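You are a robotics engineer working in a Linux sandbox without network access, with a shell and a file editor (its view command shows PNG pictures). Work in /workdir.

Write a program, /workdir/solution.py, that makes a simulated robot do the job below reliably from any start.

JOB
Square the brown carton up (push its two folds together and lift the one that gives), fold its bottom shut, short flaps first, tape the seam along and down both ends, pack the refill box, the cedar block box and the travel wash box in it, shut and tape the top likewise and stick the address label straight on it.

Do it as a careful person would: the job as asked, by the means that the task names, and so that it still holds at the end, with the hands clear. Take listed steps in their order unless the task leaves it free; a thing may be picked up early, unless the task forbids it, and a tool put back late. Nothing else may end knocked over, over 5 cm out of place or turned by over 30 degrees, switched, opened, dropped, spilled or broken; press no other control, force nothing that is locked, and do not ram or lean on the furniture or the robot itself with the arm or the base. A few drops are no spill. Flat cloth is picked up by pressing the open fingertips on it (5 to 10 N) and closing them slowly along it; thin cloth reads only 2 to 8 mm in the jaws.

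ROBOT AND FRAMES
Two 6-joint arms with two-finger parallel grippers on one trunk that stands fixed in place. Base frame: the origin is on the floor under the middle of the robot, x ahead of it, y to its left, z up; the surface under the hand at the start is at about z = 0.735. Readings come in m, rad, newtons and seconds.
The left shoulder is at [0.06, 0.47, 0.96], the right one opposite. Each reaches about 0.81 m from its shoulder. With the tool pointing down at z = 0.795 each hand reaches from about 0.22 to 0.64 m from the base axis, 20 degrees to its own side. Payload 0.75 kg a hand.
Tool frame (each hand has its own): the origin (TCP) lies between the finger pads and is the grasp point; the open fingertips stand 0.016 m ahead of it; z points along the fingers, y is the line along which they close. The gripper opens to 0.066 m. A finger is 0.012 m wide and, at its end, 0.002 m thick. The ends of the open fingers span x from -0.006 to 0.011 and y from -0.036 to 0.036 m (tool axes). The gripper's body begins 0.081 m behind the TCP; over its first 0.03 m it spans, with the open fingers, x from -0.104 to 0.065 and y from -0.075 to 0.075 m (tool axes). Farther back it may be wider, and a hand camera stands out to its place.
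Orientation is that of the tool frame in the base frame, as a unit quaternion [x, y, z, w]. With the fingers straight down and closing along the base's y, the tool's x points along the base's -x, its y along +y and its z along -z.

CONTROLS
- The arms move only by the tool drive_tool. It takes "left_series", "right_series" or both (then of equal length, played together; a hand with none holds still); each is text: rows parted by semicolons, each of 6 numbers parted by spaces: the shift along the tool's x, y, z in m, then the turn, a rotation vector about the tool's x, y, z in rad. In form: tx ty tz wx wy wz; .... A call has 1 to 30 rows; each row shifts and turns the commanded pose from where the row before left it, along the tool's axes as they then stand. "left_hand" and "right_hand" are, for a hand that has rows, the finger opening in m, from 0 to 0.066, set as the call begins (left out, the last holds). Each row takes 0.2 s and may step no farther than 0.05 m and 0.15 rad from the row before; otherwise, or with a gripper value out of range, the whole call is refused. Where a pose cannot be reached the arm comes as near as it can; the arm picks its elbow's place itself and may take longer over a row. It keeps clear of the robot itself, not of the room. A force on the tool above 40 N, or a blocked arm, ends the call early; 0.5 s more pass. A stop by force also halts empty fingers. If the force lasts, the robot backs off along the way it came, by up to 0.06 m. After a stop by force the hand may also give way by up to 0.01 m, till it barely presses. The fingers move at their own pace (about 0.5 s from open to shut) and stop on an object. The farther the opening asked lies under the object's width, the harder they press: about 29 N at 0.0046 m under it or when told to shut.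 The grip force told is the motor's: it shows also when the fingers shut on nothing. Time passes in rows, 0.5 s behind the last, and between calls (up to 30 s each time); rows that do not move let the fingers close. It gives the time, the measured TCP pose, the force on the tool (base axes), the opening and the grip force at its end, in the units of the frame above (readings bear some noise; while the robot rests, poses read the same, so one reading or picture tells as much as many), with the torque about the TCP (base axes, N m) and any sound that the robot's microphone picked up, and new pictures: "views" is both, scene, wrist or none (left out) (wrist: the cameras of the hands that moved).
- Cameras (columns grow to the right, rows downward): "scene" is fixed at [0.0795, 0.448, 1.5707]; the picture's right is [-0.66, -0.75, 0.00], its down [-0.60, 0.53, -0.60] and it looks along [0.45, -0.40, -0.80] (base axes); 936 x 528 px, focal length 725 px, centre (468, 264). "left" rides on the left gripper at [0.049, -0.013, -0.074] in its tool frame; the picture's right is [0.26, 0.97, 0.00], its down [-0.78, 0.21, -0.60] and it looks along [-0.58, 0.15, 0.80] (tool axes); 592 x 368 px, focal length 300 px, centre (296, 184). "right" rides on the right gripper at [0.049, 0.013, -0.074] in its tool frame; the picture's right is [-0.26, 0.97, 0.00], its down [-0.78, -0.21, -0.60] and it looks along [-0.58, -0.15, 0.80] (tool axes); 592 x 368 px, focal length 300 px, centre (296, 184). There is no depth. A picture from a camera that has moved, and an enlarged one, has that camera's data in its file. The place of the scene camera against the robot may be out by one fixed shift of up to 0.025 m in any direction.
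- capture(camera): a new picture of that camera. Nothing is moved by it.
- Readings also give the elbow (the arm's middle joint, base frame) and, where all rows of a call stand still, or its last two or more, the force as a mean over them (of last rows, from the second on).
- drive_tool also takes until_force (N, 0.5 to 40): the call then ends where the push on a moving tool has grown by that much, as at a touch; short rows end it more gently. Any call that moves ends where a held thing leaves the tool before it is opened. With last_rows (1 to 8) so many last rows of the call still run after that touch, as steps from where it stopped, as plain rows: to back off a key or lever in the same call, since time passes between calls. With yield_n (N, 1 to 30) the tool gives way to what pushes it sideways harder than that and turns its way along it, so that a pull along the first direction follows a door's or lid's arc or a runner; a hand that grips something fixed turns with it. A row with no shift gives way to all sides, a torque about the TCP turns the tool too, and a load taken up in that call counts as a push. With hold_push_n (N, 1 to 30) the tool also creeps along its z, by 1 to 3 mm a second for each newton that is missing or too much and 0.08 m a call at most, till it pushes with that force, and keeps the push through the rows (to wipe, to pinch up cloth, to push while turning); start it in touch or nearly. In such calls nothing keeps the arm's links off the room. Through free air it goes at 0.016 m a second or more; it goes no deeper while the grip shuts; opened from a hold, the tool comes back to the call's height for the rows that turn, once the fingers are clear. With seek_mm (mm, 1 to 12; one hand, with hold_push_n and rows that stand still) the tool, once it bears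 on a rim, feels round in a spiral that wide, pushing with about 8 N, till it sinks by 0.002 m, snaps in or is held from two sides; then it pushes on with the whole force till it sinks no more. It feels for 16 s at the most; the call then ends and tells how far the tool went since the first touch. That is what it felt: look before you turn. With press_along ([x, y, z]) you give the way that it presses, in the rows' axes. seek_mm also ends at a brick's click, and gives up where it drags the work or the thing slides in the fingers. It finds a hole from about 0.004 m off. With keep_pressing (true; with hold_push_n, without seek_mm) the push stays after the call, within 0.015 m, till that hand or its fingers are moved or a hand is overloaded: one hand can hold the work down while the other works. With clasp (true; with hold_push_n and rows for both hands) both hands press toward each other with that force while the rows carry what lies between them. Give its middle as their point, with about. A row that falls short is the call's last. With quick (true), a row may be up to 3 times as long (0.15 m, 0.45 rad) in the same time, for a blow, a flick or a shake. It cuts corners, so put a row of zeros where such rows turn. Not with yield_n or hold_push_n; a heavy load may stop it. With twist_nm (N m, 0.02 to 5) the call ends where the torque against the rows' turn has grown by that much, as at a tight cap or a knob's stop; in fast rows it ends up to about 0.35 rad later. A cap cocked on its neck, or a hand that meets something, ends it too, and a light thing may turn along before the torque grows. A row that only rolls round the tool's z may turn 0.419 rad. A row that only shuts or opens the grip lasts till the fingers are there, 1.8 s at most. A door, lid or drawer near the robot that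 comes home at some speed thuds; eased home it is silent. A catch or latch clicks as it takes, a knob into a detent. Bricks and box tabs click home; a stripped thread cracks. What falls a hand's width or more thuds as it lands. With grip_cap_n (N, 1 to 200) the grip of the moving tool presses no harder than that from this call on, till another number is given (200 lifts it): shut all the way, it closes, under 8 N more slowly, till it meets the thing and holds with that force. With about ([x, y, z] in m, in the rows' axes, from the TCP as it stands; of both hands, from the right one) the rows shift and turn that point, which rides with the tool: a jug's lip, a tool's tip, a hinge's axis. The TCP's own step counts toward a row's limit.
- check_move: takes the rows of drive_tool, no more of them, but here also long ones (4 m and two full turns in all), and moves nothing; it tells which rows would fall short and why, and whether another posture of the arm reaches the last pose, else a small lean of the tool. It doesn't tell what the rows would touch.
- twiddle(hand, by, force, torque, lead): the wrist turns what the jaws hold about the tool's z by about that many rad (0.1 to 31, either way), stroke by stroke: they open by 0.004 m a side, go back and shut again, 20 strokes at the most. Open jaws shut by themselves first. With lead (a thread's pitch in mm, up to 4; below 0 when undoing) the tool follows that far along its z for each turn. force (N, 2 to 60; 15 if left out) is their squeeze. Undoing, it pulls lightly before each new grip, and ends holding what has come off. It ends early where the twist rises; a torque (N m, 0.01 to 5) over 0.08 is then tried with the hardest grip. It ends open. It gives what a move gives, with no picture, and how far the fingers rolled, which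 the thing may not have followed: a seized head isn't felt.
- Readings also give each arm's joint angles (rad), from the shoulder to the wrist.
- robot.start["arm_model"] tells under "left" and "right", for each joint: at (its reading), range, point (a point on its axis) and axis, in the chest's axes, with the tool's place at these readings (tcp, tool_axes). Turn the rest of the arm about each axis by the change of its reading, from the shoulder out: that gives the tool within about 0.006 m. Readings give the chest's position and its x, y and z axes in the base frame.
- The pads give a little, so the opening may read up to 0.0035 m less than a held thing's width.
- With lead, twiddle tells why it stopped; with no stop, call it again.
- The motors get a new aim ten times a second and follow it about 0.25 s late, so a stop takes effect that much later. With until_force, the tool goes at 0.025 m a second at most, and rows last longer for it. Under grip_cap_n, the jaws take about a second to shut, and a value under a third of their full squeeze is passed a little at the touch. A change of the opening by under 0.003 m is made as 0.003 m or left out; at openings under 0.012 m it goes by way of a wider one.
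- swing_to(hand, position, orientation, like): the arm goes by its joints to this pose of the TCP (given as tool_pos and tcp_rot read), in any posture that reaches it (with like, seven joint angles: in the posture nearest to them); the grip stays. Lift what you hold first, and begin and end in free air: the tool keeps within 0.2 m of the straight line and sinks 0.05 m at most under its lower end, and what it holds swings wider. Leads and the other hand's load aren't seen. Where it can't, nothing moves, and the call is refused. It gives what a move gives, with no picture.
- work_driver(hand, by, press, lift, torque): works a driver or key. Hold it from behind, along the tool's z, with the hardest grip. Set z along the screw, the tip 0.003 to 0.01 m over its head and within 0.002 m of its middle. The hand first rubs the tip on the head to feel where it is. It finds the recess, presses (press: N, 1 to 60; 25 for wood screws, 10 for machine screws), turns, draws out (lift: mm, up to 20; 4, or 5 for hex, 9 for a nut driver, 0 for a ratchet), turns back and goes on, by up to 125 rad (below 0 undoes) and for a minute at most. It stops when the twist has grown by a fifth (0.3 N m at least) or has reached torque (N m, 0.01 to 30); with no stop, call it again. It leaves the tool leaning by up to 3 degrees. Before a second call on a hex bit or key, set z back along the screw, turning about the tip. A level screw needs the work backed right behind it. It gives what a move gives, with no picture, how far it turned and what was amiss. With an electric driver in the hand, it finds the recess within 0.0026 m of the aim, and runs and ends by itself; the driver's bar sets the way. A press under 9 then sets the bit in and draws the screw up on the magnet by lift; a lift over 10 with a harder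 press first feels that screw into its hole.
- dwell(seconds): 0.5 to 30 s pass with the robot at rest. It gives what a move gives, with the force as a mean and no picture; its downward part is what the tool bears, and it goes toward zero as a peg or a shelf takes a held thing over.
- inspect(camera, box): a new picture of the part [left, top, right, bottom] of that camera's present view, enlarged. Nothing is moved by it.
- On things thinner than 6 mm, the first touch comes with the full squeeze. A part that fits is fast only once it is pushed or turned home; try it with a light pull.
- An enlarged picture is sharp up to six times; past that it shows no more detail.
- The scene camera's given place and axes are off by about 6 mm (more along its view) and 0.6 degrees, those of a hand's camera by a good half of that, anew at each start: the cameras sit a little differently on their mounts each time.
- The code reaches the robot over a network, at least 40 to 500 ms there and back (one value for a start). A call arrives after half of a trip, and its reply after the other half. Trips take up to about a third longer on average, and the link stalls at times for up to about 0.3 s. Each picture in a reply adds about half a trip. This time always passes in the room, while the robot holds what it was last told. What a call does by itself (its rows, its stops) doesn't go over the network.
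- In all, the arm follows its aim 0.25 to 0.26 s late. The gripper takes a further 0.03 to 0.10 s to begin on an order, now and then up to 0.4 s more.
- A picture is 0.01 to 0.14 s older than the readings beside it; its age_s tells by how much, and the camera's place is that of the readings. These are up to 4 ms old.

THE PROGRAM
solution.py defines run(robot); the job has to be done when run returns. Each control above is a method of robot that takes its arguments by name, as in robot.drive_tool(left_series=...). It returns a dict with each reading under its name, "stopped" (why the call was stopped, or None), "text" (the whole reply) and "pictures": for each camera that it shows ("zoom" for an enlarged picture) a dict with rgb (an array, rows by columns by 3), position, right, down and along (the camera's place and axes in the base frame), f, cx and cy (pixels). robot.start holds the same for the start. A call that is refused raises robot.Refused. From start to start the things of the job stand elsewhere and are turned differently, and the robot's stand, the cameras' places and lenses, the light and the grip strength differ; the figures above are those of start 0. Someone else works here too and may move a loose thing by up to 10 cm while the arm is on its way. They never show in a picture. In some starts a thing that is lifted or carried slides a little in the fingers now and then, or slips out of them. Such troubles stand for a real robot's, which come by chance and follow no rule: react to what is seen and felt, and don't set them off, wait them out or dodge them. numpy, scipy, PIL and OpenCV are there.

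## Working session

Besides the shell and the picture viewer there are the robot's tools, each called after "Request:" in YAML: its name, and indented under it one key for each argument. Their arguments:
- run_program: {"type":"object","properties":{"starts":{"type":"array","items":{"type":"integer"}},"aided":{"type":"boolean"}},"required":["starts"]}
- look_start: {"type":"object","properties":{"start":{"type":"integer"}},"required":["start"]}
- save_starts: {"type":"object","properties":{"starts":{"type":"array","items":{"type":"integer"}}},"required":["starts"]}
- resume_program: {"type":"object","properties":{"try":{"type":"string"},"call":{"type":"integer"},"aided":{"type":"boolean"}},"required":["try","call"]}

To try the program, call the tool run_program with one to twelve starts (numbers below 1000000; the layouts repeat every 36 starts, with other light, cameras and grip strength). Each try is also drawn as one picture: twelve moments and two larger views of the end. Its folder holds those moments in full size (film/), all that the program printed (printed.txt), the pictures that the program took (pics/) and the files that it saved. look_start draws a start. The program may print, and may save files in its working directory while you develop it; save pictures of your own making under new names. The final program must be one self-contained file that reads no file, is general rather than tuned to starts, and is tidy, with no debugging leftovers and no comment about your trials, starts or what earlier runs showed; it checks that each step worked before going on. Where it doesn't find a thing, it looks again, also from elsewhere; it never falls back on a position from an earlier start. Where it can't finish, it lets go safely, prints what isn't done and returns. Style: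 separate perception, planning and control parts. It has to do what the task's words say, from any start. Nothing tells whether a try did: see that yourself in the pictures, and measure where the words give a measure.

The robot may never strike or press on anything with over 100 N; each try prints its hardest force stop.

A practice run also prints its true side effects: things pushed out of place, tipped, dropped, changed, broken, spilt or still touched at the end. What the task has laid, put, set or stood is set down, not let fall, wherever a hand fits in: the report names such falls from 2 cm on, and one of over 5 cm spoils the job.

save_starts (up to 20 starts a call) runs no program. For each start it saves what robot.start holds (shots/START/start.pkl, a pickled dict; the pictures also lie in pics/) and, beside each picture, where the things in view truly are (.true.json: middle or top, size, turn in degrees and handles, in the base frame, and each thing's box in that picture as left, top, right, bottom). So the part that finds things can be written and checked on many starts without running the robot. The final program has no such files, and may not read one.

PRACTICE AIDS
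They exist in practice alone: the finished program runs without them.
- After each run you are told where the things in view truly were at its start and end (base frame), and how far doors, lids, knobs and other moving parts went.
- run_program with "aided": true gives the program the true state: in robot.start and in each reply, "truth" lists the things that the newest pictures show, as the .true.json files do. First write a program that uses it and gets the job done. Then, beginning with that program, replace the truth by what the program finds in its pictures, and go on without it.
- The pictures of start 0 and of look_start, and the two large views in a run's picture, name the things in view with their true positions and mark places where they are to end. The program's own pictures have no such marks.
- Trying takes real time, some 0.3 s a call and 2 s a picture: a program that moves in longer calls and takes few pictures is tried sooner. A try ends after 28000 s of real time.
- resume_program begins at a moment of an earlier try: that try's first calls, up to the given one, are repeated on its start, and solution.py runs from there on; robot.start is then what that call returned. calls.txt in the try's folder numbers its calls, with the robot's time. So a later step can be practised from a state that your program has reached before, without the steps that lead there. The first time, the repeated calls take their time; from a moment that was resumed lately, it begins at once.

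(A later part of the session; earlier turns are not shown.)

```bash
cd /workdir && cat src/f_control.py
```

```text
# ----------------------------------------------------------------------------
# Control: soft arms that follow paths and press with a wanted force
# ----------------------------------------------------------------------------
JOINT_STIFFNESS = vec(78, 400, 160, 80, 110, 20)
JOINT_LAG = vec(4.5, 12.5, 8, 2.8, 2.2, 4.5) * 1e-3
Payload = namedtuple("Payload", "weight centre contact")
NO_PAYLOAD = Payload(0, np.zeros(3), np.zeros(3))
GUN_PAYLOAD = Payload(5, GUN_IN_HAND.p + 0.01 * GUN_IN_HAND.R[:, 0], ROLLER_IN_HAND)


def between(first, second, share):
    return Pose(first.p + share * (second.p - first.p),
                first.R @ turn(share * turn_between(first.R, second.R)))


def step_count(first, second, shift, angle):
    return max(1, int(np.ceil(max(np.linalg.norm(second.p - first.p) / shift,
                                  np.linalg.norm(turn_between(first.R, second.R)) / angle) - 1e-6)))


class Arm:
    """What one arm was told and what it reads. Poses and `joints` are true ones, not the motors'."""

    def __init__(self, hand, world, reading):
        self.hand, self.world = hand, world
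        self.read(reading)
        self.goal = self.motors
        self.command = None
        self.in_step = False
        self.way, self.trim = np.zeros(6), np.zeros(6)
        self.force, self.payload, self.held = NO_FORCE, NO_PAYLOAD, ()

    def read(self, reading):
        hand = self.hand
        pose = Pose(vec(*reading[hand + "_tool_pos"]),
                    Rotation.from_quat(reading[hand + "_tcp_rot"]).as_matrix())
        self.motors = nearest_posture(hand, pose, np.delete(reading[hand + "_joint angles"], 2))
        self.opening = reading[hand + "_grip_width"]
        self.squeeze = reading[hand + "_grasp_force"]
        self.felt = vec(*reading[hand + "_wrist_force"])

    @property
    def joints(self):
        return self.world.true_joints(self.hand, self.motors)

    @property
    def aimed_joints(self):
        return self.world.true_joints(self.hand, self.goal)

    @property
    def pose(self):
        return tool_pose(self.hand, self.joints)

    @property
    def aim(self):
        return tool_pose(self.hand, self.aimed_joints)

    @property
    def tips(self):
        return self.pose.p + FINGERTIP * self.pose.R[:, 2]

    def motors_for(self, joints):
        return 2 * joints - self.world.true_joints(self.hand, joints)

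    def command_for(self, goal, way, force):
        """The pose to command so that the arm, with its sag and friction, gets to the goal and presses."""
        rotation = tool_pose(self.hand, goal).R
        weight, centre, contact = self.payload
        load = np.r_[force + weight * Z,
                     np.cross(rotation @ contact, force) + np.cross(rotation @ centre, weight * Z)]
        stretch = UPPER_ARM * np.sin(goal[1] + UPPER_ARM_BEND) + FOREARM * np.sin(goal[1] + goal[2])
        sag = vec(0, 0.015 + 0.052 * (stretch - 0.45), 0.008, 0, 0.004, 0)
        joints = goal + JOINT_LAG * way - sag + self.trim + jacobian(self.hand, goal).T @ load / JOINT_STIFFNESS
        return tool_pose(self.hand, np.clip(joints, JOINT_LOW + vec(0.01, 0.01, 0.19, 0.01, 0.01, 0.01),
                                            JOINT_HIGH - 0.01))

    def plan(self, goals, force):
        """Goal, way of the joints and command for each row, while the force goes to the given one."""
        rows, last, way = [], self.goal, self.way
        for count, goal in enumerate(goals, 1):
            way = np.clip(way + np.clip((goal - last) / 0.002, -1, 1), -1, 1)
            pressing = self.force + (force - self.force) * count / len(goals)
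            rows.append((goal, way, self.command_for(goal, way, pressing)))
            last = goal
        return rows

    def stopped(self, on_line=None):
        """Takes up that the robot has set the command back to about where the tool is."""
        self.goal, self.way, self.force, self.in_step = self.motors, np.zeros(6), NO_FORCE, False
        measured = tool_pose(self.hand, self.motors)
        if on_line is None:
            self.command = between(measured, self.command_for(self.motors, self.way, NO_FORCE), 0.5)
        else:
            first, second = on_line
            line = second.p - first.p
            self.command = Pose(first.p + line * ((measured.p - first.p) @ line) / (line @ line + 1e-10), second.R)


class Control:
    def __init__(self, robot, world):
        self.robot, self.world = robot, world
        self.arms = {hand: Arm(hand, world, robot.start) for hand in HANDS}
        self.planner = Planner(world, self.arms)
        self.sounds = []

    def call(self, tool, **arguments):
        reply = getattr(self.robot, tool)(**arguments)
        if "left_tool_pos" in reply:
            for arm in self.arms.values():
                arm.read(reply)
        for line in re.findall(r"heard: (.*)", reply["text"]):
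            self.sounds += line.split(", ")
        return reply

    def view(self, picture, camera):
        return self.world.view(picture, camera, {hand: arm.motors for hand, arm in self.arms.items()},
                               {hand: arm.opening for hand, arm in self.arms.items()})

    def capture(self, camera):
        return self.view(self.call("capture", camera=camera)["pictures"][camera], camera)

    def get_in_step(self, hand):
        """Gives the arm an absolute command, so that the rows after it start from a known pose."""
        arm = self.arms[hand]
        arm.command = arm.command_for(arm.goal, arm.way, NO_FORCE)
        self.call("swing_to", hand=hand, position=arm.command.p.tolist(),
                  orientation=Rotation.from_matrix(arm.command.R).as_quat().tolist(),
                  like=np.insert(arm.goal, 2, 0).tolist())
        arm.in_step = True

    def play(self, goals, grip=None, force=None, **options):
        """Runs the arms through equally many sets of motor angles. Tells whether they got to the end."""
        arms = [self.arms[hand] for hand in goals]
        grip, force = grip or {}, force or {}
        plans = [arm.plan(goals[arm.hand], force.get(arm.hand, arm.force)) for arm in arms]
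        rows = [[(arm.goal, arm.way, arm.command) for arm in arms]]
        for row in zip(*plans):
            last = rows[-1]
            count = max(step_count(old[2], new[2], 0.048, 0.145) for old, new in zip(last, row))
            rows += [[(new[0], new[1], between(old[2], new[2], part / count)) for old, new in zip(last, row)]
                     for part in range(1, count + 1)]
        for arm in arms:
            arm.force = force.get(arm.hand, arm.force)
        for start in range(0, len(rows) - 1, 30):
            chunk = rows[start:start + 31]
            for index, arm in enumerate(arms):
                poses = [row[index][2] for row in chunk]
                options[arm.hand + "_series"] = "; ".join(
                    " ".join(f"{value:.6f}" for value in np.r_[(new.p - old.p) @ old.R, turn_between(old.R, new.R)])
                    for old, new in zip(poses, poses[1:]))
                if arm.hand in grip:
                    options[arm.hand + "_hand"] = grip[arm.hand]
                arm.goal, arm.way, arm.command = chunk[-1][index]
            reply = self.call("drive_tool", views="none", **options)
            halt = reply["stopped"] or ""
            short = [arm for arm in arms if f"{arm.hand} hand out of reach" in reply["text"]]
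            for index, arm in enumerate(arms):
                if "row's line" in halt:
                    row = int(re.search(r"row (\d+)", halt).group(1))
                    arm.stopped((chunk[row - 1][index][2], chunk[row][index][2]))
                elif halt or arm in short:
                    arm.stopped()
            if halt or short:
                return False
        return True

    def move_both(self, paths, speed=0.03, turning=0.12, hold=0, **options):
        """Moves the tools along straight lines through their poses; speeds are in m and rad per row."""
        paths = {hand: [self.arms[hand].aim] + ([path] if isinstance(path, Pose) else list(path))
                 for hand, path in paths.items()}
        joints = {hand: [self.arms[hand].aimed_joints] for hand in paths}
        for leg in range(len(next(iter(paths.values()))) - 1):
            count = max(step_count(*path[leg:leg + 2], speed, turning) for path in paths.values())
            for hand, path in paths.items():
                for part in range(1, count + 1):
                    pose = between(*path[leg:leg + 2], part / count)
                    joints[hand].append(nearest_posture(hand, pose, joints[hand][-1]))
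        goals = {hand: [self.arms[hand].motors_for(q) for q in series[1:] + series[-1:] * hold]
                 for hand, series in joints.items()}
        return self.play(goals, **options)

    def move(self, hand, path, grip=None, force=None, **options):
        return self.move_both({hand: path}, grip=None if grip is None else {hand: grip},
                              force=None if force is None else {hand: force}, **options)

    def shift(self, hand, shift, **options):
        return self.move(hand, shifted(self.arms[hand].aim, shift), **options)

    def stay(self, hands, rows, **options):
        """Keeps the aim while the grip or the force changes."""
        return self.play({hand: [self.arms[hand].goal] * rows for hand in hands}, **options)

    def grip(self, hand, opening, rows=4):
        self.stay([hand], rows, grip={hand: opening})
        return self.arms[hand].opening

    def settle(self, *hands, tolerance=0.0015):
        """Trims the command until the tools, in free air, are where they are aimed."""
        for _ in range(2):
            arms = [arm for arm in map(self.arms.get, hands) if np.linalg.norm(arm.pose.p - arm.aim.p) > tolerance]
            for arm in arms:
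                error = arm.goal - arm.motors
                error[np.abs(error) < 0.002] = 0
                arm.trim = arm.trim + np.clip(error * np.where(error * arm.way > 0, 0.9, 0.6), -0.03, 0.03)
                arm.way = np.where(error, np.sign(error), arm.way)
            if arms:
                self.stay([arm.hand for arm in arms], 1)

    def touch_down(self, hands, most=0.02):
        """Lowers tools in short steps until each stays behind its aim, and then aims at that height."""
        def lag(hand):
            return self.arms[hand].pose.p[2] - self.arms[hand].aim.p[2]

        for _ in range(int(most / 0.002)):
            free = [hand for hand in hands if lag(hand) < 0.0028]
            if not free:
                self.move_both({hand: shifted(self.arms[hand].aim, lag(hand) * Z) for hand in hands})
                return
            self.move_both({hand: shifted(self.arms[hand].aim, -0.002 * Z) for hand in free})
        raise Failed("the hand found nothing to touch")

    def travel(self, hand, target, grip=None, ignore=(), flipped=False):
        """Goes round everything to a pose or to true joint angles."""
        arm = self.arms[hand]
        end = postures(hand, target)[flipped] if isinstance(target, Pose) else target
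        if joint_margin(end) < 0:
            raise Failed(f"the {hand} arm cannot take the pose it needs")
        for _ in range(3):
            if not arm.in_step:
                self.get_in_step(hand)
            stops = [arm.aimed_joints] + self.planner.route(hand, arm.aimed_joints, end, ignore)
            line = np.vstack([joint_line(a, b, 0.01)[1:] for a, b in zip(stops, stops[1:])])
            poses, picked = tool_pose(hand, np.vstack([stops[0], line])), [0]
            for index in range(1, len(line)):
                last = picked[-1]
                if (np.linalg.norm(poses.p[index] - poses.p[last]) > 0.033
                        or np.vdot(poses.R[index], poses.R[last]) < 1 + 2 * np.cos(0.115)
                        or np.abs(line[index] - line[last]).max() > 0.13):
                    picked.append(index)
            goals = [arm.motors_for(line[index - 1]) for index in picked[1:] + [len(line)]]
            arm.trim = np.zeros(6)
            arrived = self.play({hand: goals}, None if grip is None else {hand: grip}, {hand: NO_FORCE})
            if arrived and np.abs(arm.motors - arm.goal).max() < 0.3:
                return
            arm.stopped()
        raise Failed(f"the {hand} arm did not get where it was sent")


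class Eyes:
    """Takes pictures, from other places if need be, and brings the estimate up to date."""

    def __init__(self, control):
        self.control, self.world, self.planner = control, control.world, control.planner
        self.random = np.random.default_rng(3)

    def examine(self, view, names):
        found = {name for name in names if self.world.see(view, name)}
        dev_seen(self.world, view, names, found)
        return found

    def zoom(self, points):
        """An enlarged scene picture that shows the points."""
        view = self.control.view(self.control.robot.start["pictures"]["scene"], "scene")
        pixels = view.project(self.world.camera_pose(view), points)[0]
        size = vec(*view.size[::-1])
        half = size * np.clip(((np.ptp(pixels, axis=0) + 40) / size).max(), 0.2, 0.99) / 2
        middle = np.clip((pixels.min(0) + pixels.max(0)) / 2, half, size - half - 1)
        box = [int(value) for value in np.r_[middle - half, middle + half]]
        return self.control.view(self.control.call("inspect", camera="scene", box=box)["pictures"]["zoom"], "scene")

    def glance(self, hand, name):
        """Looks at a thing from where the hand is, and trusts this picture over the earlier ones."""
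        self.world.estimate.loosen(name, np.r_[0.002, 0.002, 0.01, np.zeros(len(self.world.estimate[name]) - 3)])
        return bool(self.examine(self.control.capture(hand), [name]))

    def visit(self, hand, points, names, roam=0.0, distance=0.3):
        """Looks at a place from near the present posture or, with `roam`, from a varied one."""
        near = self.control.arms[hand].joints
        if roam or near[4] < 0:
            tips = flat(0.6 * points.mean(0) + 0.4 * SHOULDER[hand]) + 1.02 * Z
            near = postures(hand, Pose(tips, DOWN))[0]
            near = near + roam * self.random.uniform(-1, 1, 6) * vec(0.3, 0.3, 0.4, 1.2, 0.6, 2)
        near = np.clip(near, JOINT_LOW + 0.3, JOINT_HIGH - 0.3)
        near[4] = max(near[4], 0.3)
        self.control.travel(hand, self.planner.viewpoint(hand, points, near, distance, 1 + roam))
        self.control.stay([hand], 1)
        return self.examine(self.control.capture(hand), names)

    def locate(self, name, hand):
        """Finds a thing again with a hand's camera; it need not be where it was."""
        for attempt in range(6):
            corners = self.world.corners(name)
            points = corners[::len(corners) // 24 + 1]
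            if attempt:
                self.examine(self.control.capture("scene"), [name])
                self.world.estimate.loosen(name, self.world.estimate.spread(name) + 0.003 * attempt)
            if self.visit(hand, points, [name], min(attempt / 2, 1), 0.3 + 0.03 * attempt):
                return
        raise Failed(f"the {name} is not to be found")
```

```bash
cd /workdir && cat src/g_steps.py src/z_job.py build.py dev/shim.py dev/fake.py
```

```text
# ----------------------------------------------------------------------------
# The job
# ----------------------------------------------------------------------------
SURVEY_SPOTS = {"right": [(0.42, -0.4), (0.56, -0.3), (0.42, -0.08), (0.5, -0.25), (0.55, -0.05)],
                "left": [(0.42, 0.3), (0.55, 0.15), (0.4, 0.05), (0.55, 0.33), (0.55, 0.0)]}
# Heights over the table at which the left and the right fingertip are tried on the folds.
FOLD_HEIGHTS = [(0.0022, 0.0087), (0.0022, 0.0072), (0.0037, 0.0087), (0.0022, 0.0102), (0.001, 0.0072),
                (0.0037, 0.0072), (0.001, 0.0087), (0.0037, 0.0102)]


class Workbench:
    """What all steps share: the robot, the estimate of the things, and the plainest moves."""

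    def __init__(self, robot):
        self.world = World()
        self.estimate = self.world.estimate
        self.control = Control(robot, self.world)
        self.arms, self.planner = self.control.arms, self.control.planner
        self.eyes = Eyes(self.control)
        self.layout = Layout(self.world, self.planner)
        self.gun_home = None

    def site(self, name="carton"):
        return Site(self.estimate[name], self.world.carton.stance)

    def park(self, hand):
        self.control.travel(hand, PARKED[hand])

    def approach(self, hand, name, pose_for, **options):
        """Brings a hand to a pose that goes by a thing, and looks from there whether the thing is still in place."""
        doubted = False
        for _ in range(5):
            wanted = pose_for()
            self.control.travel(hand, wanted, **options)
            self.control.stay([hand], 1)
            if not (self.eyes.glance(hand, name) or doubted):
                self.eyes.locate(name, hand)
                doubted = np.linalg.norm(pose_for().p - wanted.p) < 0.015
            elif step_count(wanted, pose_for(), 0.02, 0.15) == 1:
                self.control.move(hand, pose_for())
                self.control.settle(hand)
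                return
        raise Failed(f"the {name} does not stay in one place")

    def expect_carton(self, stance, place, shear, flaps, spread):
        self.world.carton.stance = stance
        self.estimate.set("carton", np.r_[place, np.radians(np.r_[shear, flaps])],
                          np.r_[spread, spread, 5 * spread, 0.07, np.full(4, 0.01)])
        self.world.known.add("carton")


class Survey(Workbench):
    def survey(self):
        """Finds all things, and learns the errors of the arms and the cameras from how they show."""
        pictures = self.control.robot.start["pictures"]
        for hand in HANDS:
            self.world.find_fingers(self.control.view(pictures[hand], hand), self.arms[hand].opening)
        self.eyes.examine(self.control.view(pictures["scene"], "scene"), REGIONS)
        square = block(vec(0.2, 0.26, 0))[::2]
        for round_ in range(3):
            self.park("left")
            for hand, spots in SURVEY_SPOTS.items():
                for spot in spots:
                    self.eyes.visit(hand, square + vec(*spot, TABLE), REGIONS, 1, 0.33 + 0.04 * round_)
                self.park(hand)
            self.eyes.examine(self.control.capture("scene"), REGIONS)
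            if self.world.sought <= {"leaflet"}:
                self.gun_home = self.estimate["gun"].copy()
                return
        raise Failed("not found: " + ", ".join(sorted(self.world.sought)))


class Handling(Workbench):
    """Taking up and setting down the boxes and the gun."""

    def holds(self, hand, width):
        return abs(self.arms[hand].opening - width + 0.001) < 0.005

    def take_box(self, name, hand, end, grasp):
        """Takes a box and lifts it a little; tells whether it is in the hand."""
        arm, control, size = self.arms[hand], self.control, BOX_SIZES[name]
        known_at = self.estimate[name].copy()

        def state():
            return np.r_[self.estimate[name][:2], end[2] + wrap(self.estimate[name][2] - end[2], np.pi)]

        control.travel(hand, shifted(box_pose(end, grasp), 0.06 * Z), grip=WIDE_OPEN)
        control.stay([hand], 1)
        if not self.eyes.glance(hand, name):
            self.eyes.locate(name, hand)
            control.travel(hand, shifted(box_pose(end, grasp), 0.06 * Z))
        if np.linalg.norm(vec(1, 1, 0.1) * (state() - end)) > 0.015:
            return False
        pose = box_pose(state(), grasp)
        control.move(hand, shifted(pose, 0.04 * Z))
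        control.settle(hand)
        if control.move(hand, pose, speed=0.015):
            control.settle(hand)
            control.grip(hand, 0)
        dev("box", name, grasp, arm.opening, arm.pose.p - pose.p, self.estimate[name] - known_at)
        if self.holds(hand, size[1]):
            control.move(hand, shifted(pose, 0.06 * Z), speed=0.015)
        if not self.holds(hand, size[1]):
            control.grip(hand, WIDE_OPEN)
            control.move(hand, shifted(pose, 0.07 * Z))
            self.estimate.loosen(name, [0.015, 0.015, 0.3])
            self.eyes.locate(name, hand)
            return False
        middle, forward = vec(*state()[:2], TABLE + size[2] / 2), heading(state()[2])
        arm.held = [np.r_[(middle + side * (size[0] / 2 - 0.025) * forward - pose.p) @ pose.R, 0.033]
                    for side in (-1, 0, 1)]
        self.world.known.discard(name)
        return True

    def move_box(self, name):
        """Carries a box to a free place; it may also find it elsewhere than it was thought to be."""
        hand, end, grasp = self.layout.moving_hold(name)
        place = self.layout.box_place(name, hand, end, grasp)
        if not self.take_box(name, hand, end, grasp):
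            return
        pose, control = box_pose(place, grasp), self.control
        control.travel(hand, shifted(pose, 0.06 * Z))
        control.settle(hand)
        control.move(hand, shifted(pose, -0.001 * Z), speed=0.012)
        control.grip(hand, WIDE_OPEN, 3)
        self.arms[hand].held = ()
        self.estimate.set(name, place, [0.004, 0.004, 0.05])
        self.world.known.add(name)
        control.move(hand, shifted(pose, 0.06 * Z), hold=1)
        if not self.eyes.glance(hand, name):
            self.eyes.locate(name, hand)
        if hand == "right":
            self.park(hand)

    def take_gun(self):
        arm, control = self.arms["right"], self.control
        for _ in range(4):
            self.approach("right", "gun", lambda: shifted(gun_grasp(self.world.place("gun")), 0.06 * Z), grip=0.055)
            pose = gun_grasp(self.world.place("gun"))
            if control.move("right", pose, speed=0.02):
                control.settle("right")
                control.grip("right", 0, 5)
            dev("gun", arm.opening, arm.pose.p - pose.p)
            if self.holds("right", GUN_HANDLE):
                self.world.known.discard("gun")
                arm.payload, arm.held = GUN_PAYLOAD, GUN_BALLS
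                return pose
            control.grip("right", 0.055)
            control.move("right", shifted(pose, 0.06 * Z))
            self.estimate.loosen("gun", [0.01, 0.01, 0.1])
        raise Failed("the tape gun could not be taken")

    def lay_gun(self, state):
        """Lowers the gun from over its place and lets go of it."""
        arm, control = self.arms["right"], self.control
        pose = gun_grasp(self.world.things["gun"].pose(state))
        control.move("right", shifted(pose, 0.05 * Z), speed=0.02)
        control.settle("right")
        arm.payload = GUN_PAYLOAD._replace(weight=2)
        control.move("right", pose, speed=0.008)
        arm.payload, arm.held = NO_PAYLOAD, ()
        control.grip("right", 0.055)
        self.estimate.set("gun", state, [0.008, 0.008, 0.06])
        self.world.known.add("gun")
        control.move("right", shifted(pose, 0.06 * Z), hold=1)
        self.eyes.locate("gun", "right")

    def make_room(self):
        """Clears the places where the carton is going to be worked on."""
        place = self.layout.gun_place(self.gun_home, "bottom up")
        if np.linalg.norm(place - self.gun_home) > 1e-3:
            self.control.move("right", shifted(self.take_gun(), 0.05 * Z), speed=0.02)
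            self.lay_gun(place)
            self.park("right")
        for _ in range(10):
            names = [name for name in BOX_SIZES if self.layout.in_the_way(name) or not self.layout.packing_hold(name)]
            if not names:
                return
            self.move_box(min(names, key=lambda name: np.linalg.norm(self.world.place(name).p - SHOULDER["left"])))
        raise Failed("the boxes could not be moved out of the way")


class Erecting(Workbench):
    """From the flat carton to one that stands bottom up."""

    def draw_carton_near(self):
        """Slides the flat carton under two fingertips to where both hands can work on its folds."""
        control = self.control
        for _ in range(4):
            if np.linalg.norm(vec(1, 1, 0.2) * (self.layout.flat_place() - self.estimate["flat carton"])) < 0.016:
                return
            for hand in HANDS:
                self.approach(hand, "flat carton", lambda: self.site("flat carton").drag_finger(hand, 0.07), grip=0)
            here, there = self.site("flat carton"), Site(self.layout.flat_place())
            control.move_both({hand: here.drag_finger(hand, 0.018) for hand in HANDS}, speed=0.02)
            control.touch_down(HANDS)
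            height = {hand: self.arms[hand].tips[2] - TABLE for hand in HANDS}
            control.stay(HANDS, 2, force={hand: -6 * Z for hand in HANDS})
            control.move_both({hand: [here.toward(there, share).drag_finger(hand, height[hand])
                                      for share in (0.25, 0.5, 0.75, 1, 1.1)] for hand in HANDS}, speed=0.01)
            dev("drag", there.state - here.state, height, [arm.pose.p - arm.aim.p for arm in self.arms.values()])
            control.stay(HANDS, 1, force={hand: NO_FORCE for hand in HANDS})
            control.move_both({hand: there.drag_finger(hand, 0.09) for hand in HANDS}, hold=1)
            self.estimate.set("flat carton", there.state, [0.02, 0.02, 0.1])
            if not all([self.eyes.glance(hand, "flat carton") for hand in HANDS]):
                self.eyes.locate("flat carton", "left")
        raise Failed("the flat carton could not be drawn within reach")

    def square_up(self):
        control, outside = self.control, {"left": LEFT_FOLD - 0.018, "right": RIGHT_FOLD + 0.016}
        for heights in FOLD_HEIGHTS:
            self.draw_carton_near()
            for hand, opening in (("left", 0), ("right", WIDE_OPEN)):
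                self.approach(hand, "flat carton", grip=opening,
                              pose_for=lambda: self.site("flat carton").fold_finger(hand, outside[hand], 0.06))
            site = self.site("flat carton")
            control.move_both({hand: site.fold_finger(hand, outside[hand], 0.007) for hand in HANDS}, speed=0.02)
            control.settle(*HANDS)
            control.touch_down(HANDS)
            table = {hand: self.on_fold(site, hand)[2] for hand in HANDS}
            dev("table", table)
            if self.open_folds(site, {hand: table[hand] + height for hand, height in zip(HANDS, heights)}):
                self.work_folds(site, table)
                break
            control.stay(HANDS, 3, force={hand: NO_FORCE for hand in HANDS})
            control.move_both({hand: [site.fold_finger(hand, outside[hand] + 0.01 * MIRROR[hand], height)
                                      for height in (0.01, 0.06)] for hand in HANDS}, speed=0.01)
            self.estimate.loosen("flat carton", [0.01, 0.01, 0.05])
        else:
            raise Failed("the carton's folds did not give")
        self.world.known.discard("flat carton")
        self.expect_carton("lying", np.r_[site.at(0.145, 0, 0)[:2], site.state[2]], 85, [0] * 4, 0.015)
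        self.park("right")
        self.eyes.locate("carton", "left")
        if abs(np.degrees(self.estimate["carton"][3]) - 87) > 14:
            raise Failed("the carton did not stay square")

    def on_fold(self, site, hand):
        """Where the fingertip that works on a fold is, in the carton's axes."""
        arm = self.arms[hand]
        outer = arm.pose.R[:, 1] * np.sign(arm.pose.R[:, 1] @ site.along)
        return site.local(arm.tips + WIDE_OPEN / 2 * outer * (hand == "right"))

    def open_folds(self, site, height):
        """Pushes the folds together and lifts the right one; tells whether it gave."""
        control = self.control

        def push(force, way):
            return {"left": force * unit(way), "right": -force * unit(way)}

        def gap():
            return np.linalg.norm(self.on_fold(site, "right") - self.on_fold(site, "left"))

        control.move_both({"left": site.fold_finger("left", LEFT_FOLD - 0.014, height["left"]),
                           "right": site.fold_finger("right", RIGHT_FOLD + 0.012, height["right"])}, speed=0.005)
        control.settle(*HANDS, tolerance=0.0007)
        control.move_both({"left": site.fold_finger("left", LEFT_FOLD - 0.002, height["left"]),
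                           "right": site.fold_finger("right", RIGHT_FOLD, height["right"])}, speed=0.005)
        control.stay(HANDS, 4, force=push(10, site.along))
        shut = gap()
        dev("pressed", shut, [self.on_fold(site, hand) - height[hand] * Z for hand in HANDS])
        control.move("right", site.fold_finger("right", RIGHT_FOLD - 0.003, height["right"] + 0.04), speed=0.005)
        for force in (14, 18, 22, 25):
            control.stay(HANDS, 7, force=push(force, site.along + 0.11 * Z))
            dev("push", force, shut - gap(), [self.on_fold(site, hand) - height[hand] * Z for hand in HANDS])
            if shut - gap() > 0.004:
                return shut - gap() < 0.04
        return False

    def work_folds(self, site, table):
        """Opens the tube and folds it well past square, so that it springs back to square."""
        control, side = self.control, 2 * HALF_WIDTH

        def right(angle, corner=RIGHT_FOLD, above=0.003):
            edge = side * swing(X, Z, angle)
            return site.fold_finger("right", corner + edge[0], table["right"] + above + edge[2])

        for angles, force, down in (((20, 25, 30), 11, 0), (range(35, 61, 5), 9, 0), (range(65, 86, 5), 6, 0),
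                                    ((90, 96), 5, 7)):
            corners = [RIGHT_FOLD - side * max(np.cos(np.radians(angle)), 0) for angle in angles]
            way = unit(2 * HALF_LENGTH * site.along + side * swing(site.along, Z, angles[-1]))
            control.move_both({"left": [site.fold_finger("left", corner - 0.222, table["left"] + 0.0025, max(25, angle - 48))
                                        for angle, corner in zip(angles, corners)],
                               "right": [right(angle, corner) for angle, corner in zip(angles, corners)]},
                              speed=0.012, force={"left": force * way, "right": -force * way - down * Z})
            dev("open", angles[-1], [arm.pose.p - arm.aim.p for arm in self.arms.values()], truth=True)
        control.move("left", [site.fold_finger("left", *stop) for stop in ((-0.01, 0.02, 48), (-0.09, 0.1, 40), (-0.14, 0.2, 25))],
                     force=NO_FORCE)
        control.move("right", [right(angle) for angle in range(100, 121, 5)], speed=0.01, force=-3 * site.along - 8 * Z)
        control.move("right", [right(angle) for angle in (125, 130, 135, 140, 142)], speed=0.01, force=-site.along - 5 * Z)
        dev("over", self.arms["right"].pose.p - self.arms["right"].aim.p, truth=True)
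        control.move("right", [right(angle, above=0.008) for angle in range(142, 84, -5)], speed=0.01, force=NO_FORCE)
        control.shift("right", 0.08 * Z + 0.04 * site.along)

    def flap_hinge(self):
        """The middle of the hinge of the upper long bottom flap of the lying carton."""
        corner = 2 * HALF_WIDTH * swing(X, Z, np.degrees(self.estimate["carton"][3]))
        return self.site().at(corner[0], -LONG_HINGE, corner[2] + 1.5 * CARD)

    def stand_up(self):
        """Takes the lying carton by a bottom flap and stands it bottom up on the work spot."""
        control, arm = self.control, self.arms["left"]
        for _ in range(4):
            self.approach("left", "carton", grip=WIDE_OPEN,
                          pose_for=lambda: backed_off(self.site().flap_pinch(self.flap_hinge() - 0.012 * Z, 15), 0.06))
            here, hinge = self.site(), self.flap_hinge()
            control.move("left", here.flap_pinch(hinge - 0.012 * Z, 15), speed=0.02)
            control.move("left", here.flap_pinch(hinge, 15), grip=0, hold=5)
            dev("pinch", arm.opening, arm.squeeze, truth=True)
            if 0.001 < arm.opening < 0.007:
                break
            control.grip("left", WIDE_OPEN)
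            control.move("left", backed_off(arm.aim, 0.06))
            self.estimate.loosen("carton", [0.01, 0.01, 0.05, 0.05, 0, 0, 0, 0])
        else:
            raise Failed("the carton's flap could not be taken")
        there, shear = Site(WORK_SPOT["bottom up"], "bottom up"), np.degrees(self.estimate["carton"][3])
        standing = there.at(HALF_WIDTH * np.cos(np.radians(shear)), HALF_WIDTH + CARD / 2, there.long_hinge)
        path = [here.toward(there, share).flap_pinch(flat(hinge + share * (standing - hinge)) + (TABLE + height) * Z, pitch)
                for share, height, pitch in ((0, 0.265, 42), (0.5, 0.28, 60), (1, 0.28, 80), (1, 0.27, 97), (1, 0.226, 97))]
        control.move("left", path, speed=0.015, turning=0.08)
        control.move("left", there.flap_pinch(standing, 90), speed=0.005)
        dev("stood", arm.opening, arm.pose.p - arm.aim.p)
        control.grip("left", 0.03)
        control.move("left", backed_off(arm.aim, 0.06))
        self.expect_carton("bottom up", there.state, shear, [0] * 4, 0.012)
        self.eyes.locate("carton", "left")


class Job(Survey, Handling, Erecting):
    def steps(self):
        return [("find the things", self.survey),
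                ("make room for the carton", self.make_room),
                ("square the carton up", self.square_up),
                ("stand the carton bottom up", self.stand_up)]


def run(robot):
    job = Job(robot)
    for name, step in job.steps():
        step()
"""build.py final | build.py dev [to=STEP] [resume=RUN:STEP] [test=FILE] [pics=1]"""
import glob,sys,re,os,pickle
def source(upto='z',dev=False):
    s=''.join(open(f).read() for f in sorted(glob.glob('/workdir/src/[a-z]_*.py')) if f.split('/')[-1][0]<=upto).rstrip()+'\n'
    return s if dev else re.sub(r'(?m)^ *dev(_\w+)?\(.*\n','',s)
if __name__=='__main__':
    s=source(); open('/workdir/dev/core.py','w').write(s)
    if sys.argv[1]=='dev':
        o=dict(a.split('=') for a in sys.argv[2:])
        s=source(dev=True)+f'\n\nOPT={o!r}\n'+open('/workdir/dev/shim.py').read()
        if 'test' in o: s+='\n'+open(o['test']).read()
        if 'resume' in o:
            r,k=o['resume'].split(':'); print('resume',r,'call',open(f'/workdir/runs/{r}/state{k}.txt').read())
    open('/workdir/solution.py','w').write(s)
    compile(s,'solution.py','exec'); print('built',len(s.split('\n')),'lines')
# ---- development only ----
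import builtins, pickle, os, sys, time, traceback
np.set_printoptions(precision=4,suppress=True,linewidth=220)
_log=open('log.txt','w') if 'runs' in os.getcwd() else None
def log(*a): builtins.print(*a,file=_log,flush=True)
class Spy:
    def __init__(s,robot,n=0):
        s.robot=robot; s.start=robot.start; s.Refused=robot.Refused; s.n=n; s.truth={}; s.t=0; s.take(robot.start)
    def take(s,r):
        s.t=r.get('time',s.t)
        for t in r.get('truth') or []: s.truth[t['name'].replace('brown carton','c')]=dict(t,at=s.n)
    def __getattr__(s,name):
        if name.startswith('__'): raise AttributeError(name)
        def f(**k):
            r=getattr(s.robot,name)(**k); s.n+=1; s.take(r)
            if r.get('stopped') and 'was asked' not in r['stopped']: log('   STOP',s.n,r['stopped'][:90])
            for l in r['text'].split('\n'):
                if 'reach' in l or ('heard' in l and set(l.split('heard: ')[1].split(', '))!={'rip'}): log('   !!',s.n,l[:170])
            return r
        return f
SPY=None; JOB=None; FITS=[]
def fmt(v):
    if isinstance(v,dict): return ' '.join(fmt(x) for x in v.values())
    if isinstance(v,(list,tuple)): return ' '.join(fmt(x) for x in v)
    if isinstance(v,np.ndarray): return '['+' '.join(fmt(x) for x in v)+']'
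    if isinstance(v,(float,np.floating)): return '%.1f'%(v*1000) if abs(v)<0.6 else '%.3g'%v
    return str(v)
def cstate():
    o=[]
    for n,t in SPY.truth.items():
        if t['at']!=SPY.n: continue
        if n=='c': o.append(f"C{t['centre']} y{t['yaw']:.0f} t{t['tilt']}")
        elif n.startswith('c ') and 'now' in t and abs(t['now'])>0.5 and n not in('c back wall','c right wall'): o.append(''.join(w[0] for w in n.split()[1:])+f"={t['now']:.0f}")
    return ' '.join(sorted(o))
def dev(*a,truth=False):
    if truth and SPY.truth: SPY.capture(camera='scene')
    log(SPY.n,fmt(list(a)),cstate() if truth else '')
def dev_fit(w,name,fit,u,share): FITS.append((name,fit,u,share))
TN={'flat carton':'c','leaflet':'carton leaflet','gun':'red tape gun','label':'address label'}
def true_state(w,name):
    T=SPY.truth; fresh=lambda k: k in T and T[k]['at']==SPY.n
    if name=='carton' and w.carton.stance!='lying':
        for a,b in (('c','c back wall'),('c front top flap','c back top flap'),('c front bottom flap','c back bottom flap'),('c left wall','c right wall')):
            if fresh(a) and fresh(b):
                k='pivot' if 'flap' in a else 'centre'; A,B=vec(*T[a].get(k,T[a]['centre'])),vec(*T[b].get(k,T[b]['centre']))
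                return np.r_[(A+B)[:2]/2,np.radians(T['c']['yaw']) if fresh('c') else bearing(B-A) if 'left' in a else w.estimate[name][2]]
        return None
    k='c' if name=='carton' else TN.get(name,name)
    if fresh(k): return np.r_[T[k]['centre'][:2],np.radians(T[k]['yaw']+90*(name=='label'))]
def dev_seen(w,view,names,found):
    o=[]
    for n in names:
        f=[x for x in FITS if x[0]==n]
        if not f: continue
        t=true_state(w,n) if n in found else None; e=''
        if t is not None: d=w.estimate[n][:3]-t; e='(%.0f %.0f %.0f)'%(d[0]*1000,d[1]*1000,np.degrees(wrap(d[2],np.pi)))
        if n=='carton' and n in found: e+=' '+str(np.degrees(w.estimate[n][3:]).round().astype(int))
        o.append(f"{n[:3]}{'' if n in found else '?'}{'*'*(len(f)-1)} {f[-1][3]:.2f}{e}")
    log(SPY.n,'  see',view.camera[0],' '.join(o) or f'none {list(names)[:1]}')
    if FITS and _log:
        sys.path.insert(0,'/workdir/dev'); im=np.clip(view.rgb,0,255).astype(np.uint8).copy()
        for n,fit,u,share in FITS:
            for part in np.split(fit.corners(u)[0],fit.cuts): cv2.polylines(im,[cv2.convexHull(np.clip(part,-9e3,9e3).astype(np.int32))],True,(0,255,0) if n in found else (255,0,255),1)
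        os.makedirs('fits',exist_ok=True); cv2.imwrite(f'fits/{SPY.n:04d}_{view.camera}.jpg',im[...,::-1])
    FITS.clear()
class Pk(pickle.Pickler):
    def persistent_id(s,o):
        if o is SPY: return 'SPY'
        if isinstance(o,type) and globals().get(o.__name__) is o: return o.__name__
class Un(pickle.Unpickler):
    def persistent_load(s,k): return globals()[k]
def run(robot):
    global SPY,JOB
    SPY=Spy(robot); first=0
    if 'resume' in OPT:
        r,k=OPT['resume'].split(':'); first=int(k)+1
        JOB,SPY.n,tr,pics=Un(open(f'/workdir/runs/{r}/state{k}.pkl','rb')).load(); SPY.truth=dict(tr,**SPY.truth); SPY.start=dict(SPY.start,pictures=pics)
    else: JOB=Job(SPY)
    steps=JOB.steps()
    if 'test' in globals(): steps=test(JOB,steps)
    for k,(name,step) in list(enumerate(steps))[first:int(OPT.get('to',99))+1]:
        t=time.process_time()
        try: step()
        except Exception as e:
            log('FAILED',k,name,repr(e),'' if isinstance(e,Failed) else traceback.format_exc()[-900:]); print('FAILED',k,name,repr(e))
            if 'giveup' in OPT: JOB.give_up()
            return
        log(f'=== {k} {name} done: call {SPY.n} t {SPY.t:.0f} cpu {time.process_time()-t:.0f}')
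        if _log: Pk(open(f'state{k}.pkl','wb')).dump((JOB,SPY.n,SPY.truth,SPY.start['pictures'])); open(f'state{k}.txt','w').write(str(SPY.n))
    print('ALL DONE')
"""kinematic dry run with faked senses: python3 dev/fake.py START..."""
import sys,pickle,time,traceback; sys.path.insert(0,'/workdir'); import build; exec(build.source())
T=pickle.load(open('/workdir/tmp/truth0.pkl','rb'))
TN={'flat carton':'brown carton','leaflet':'carton leaflet','gun':'red tape gun','label':'address label'}
DEF={'gun':[.38,-.45,-1.2],'leaflet':[.76,0,-1.57],'refill box':[.35,.42,0],'cedar block box':[.56,.44,0]}
class Fake:
    class Refused(Exception): pass
    def __init__(s,n):
        s.start=pickle.load(open(f'/workdir/shots/{n}/start.pkl','rb')); s.r=dict(s.start); s.t=0; s.n=0; s.bad={}
        s.P={h:Pose(np.array(s.r[h+'_tool_pos']),Rotation.from_quat(s.r[h+'_tcp_rot']).as_matrix()) for h in HANDS}
    def put(s,h,P,near=None):
        s.P[h]=P; q=nearest_posture(h,P,np.delete(s.r[h+'_joint angles'] if near is None else near,2))
        s.r[h+'_tool_pos']=P.p.tolist(); s.r[h+'_tcp_rot']=Rotation.from_matrix(P.R).as_quat().tolist(); s.r[h+'_joint angles']=np.insert(q,2,0).tolist()
    def out(s,text=''): s.n+=1; return dict(s.r,text=text,stopped=None,time=s.t)
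    def swing_to(s,hand,position,orientation,like): s.put(hand,Pose(np.array(position),Rotation.from_quat(orientation).as_matrix()),like); s.t+=1.6; return s.out()
    def drive_tool(s,**k):
        for h in HANDS:
            if h+'_series' in k:
                rows=[np.array(r.split(),float) for r in k[h+'_series'].split(';')]; assert len(rows)<=30
                for r in rows:
                    assert np.linalg.norm(r[:3])<=0.05 and np.linalg.norm(r[3:])<=0.15
                    P=s.P[h]; s.put(h,Pose(P.p+P.R@r[:3],P.R@turn(r[3:])))
            if h+'_hand' in k: s.r[h+'_grip_width']=max(k[h+'_hand'],0.003)
        s.t+=0.2*len(rows)+0.5; return s.out('heard: rip, rip, snap')
    def dwell(s,seconds): return s.out()
def where():
    return '/'.join(f.name for f in traceback.extract_stack() if f.name not in('<module>','where','note','play','move','move_both','stay','shift','grip','<lambda>','dry'))[-40:]
def dry(n):
    F=Fake(n); job=Job(F); w=job.world
    for k in REGIONS:
        t=T[n].get(TN.get(k,k)); w.estimate.set(k,[*t['centre'][:2],np.radians(t['yaw']+90*(k=='label'))] if t and 'centre' in t else DEF[k],[.002]*3); w.known.add(k)
    w.sought=set()
    Control.view=Control.capture=lambda *a: None; World.find_fingers=lambda *a: True; Eyes.zoom=lambda *a: None
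    Eyes.examine=lambda s,v,names: set(names); Control.touch_down=Control.settle=lambda *a,**k: None
    Handling.holds=lambda *a: True
    for nm in ('is_packed','label_is_on','flaps_are_down'):
        setattr(Job,nm,lambda *a: True)
    if not hasattr(Erecting,'_of'): Erecting._of=Erecting.open_folds; Control._play=Control.play
    Erecting.open_folds=lambda s,*a: s._of(*a) or True
    def note(key,v):
        key=(where(),key); F.bad[key]=min(F.bad.get(key,9),v)
    def play(s,goals,*a,**k):
        for h,qs in goals.items():
            Q=np.vstack([s.arms[h].goal]+list(qs)); P=tool_pose(h,Q); o=s.arms[OTHER[h]]
            m=min(joint_margin(q) for q in Q[1:])
            if m<0.05: note(h[0]+' joint',m)
            r=np.linalg.norm(chain(h,Q[1:])[1]-SHOULDER[h],axis=1).max()
            if r>0.597: note(h[0]+' reach',-r)
            if np.abs(np.diff(Q,axis=0)).max()>0.45: note(h[0]+' jump',-np.abs(np.diff(Q,axis=0)).max())
            c,rad=arm_balls(h,Q[1:],s.arms[h].opening); Qo=np.array(goals[o.hand]) if o.hand in goals else o.goal[None]; c2,r2=arm_balls(o.hand,Qo,o.opening)
            d=(np.linalg.norm(c[:,:,None]-c2[:,None],axis=-1)-rad[:,None]-r2).min()
            if d<0.02: note('arms',d)
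            d=room(h,c,rad,FURNITURE[1:]).min()
            if d<0.01: note(h[0]+' platform',d)
            ob=[x for x in s.planner.obstacles(['carton','flat carton'])[3:]]
            d=room(h,c,rad,ob).min()
            if d<0.005 and not any(x in where() for x in('_box','_gun','label')): note(h[0]+' thing',d)
        return s._play(goals,*a,**k)
    Control.play=play
    t=time.time()
    for name,step in job.steps():
        try: step()
        except Failed as e: print(n,'FAILED',name,e,where()); break
    print(n,'calls',F.n,'t',int(F.t),'cpu',int(time.time()-t),'; '.join(f'{a} {b} {v:.3f}' for (a,b),v in F.bad.items()))
for n in (map(int,sys.argv[1:]) if len(sys.argv)>1 else range(36)): dry(n)
```

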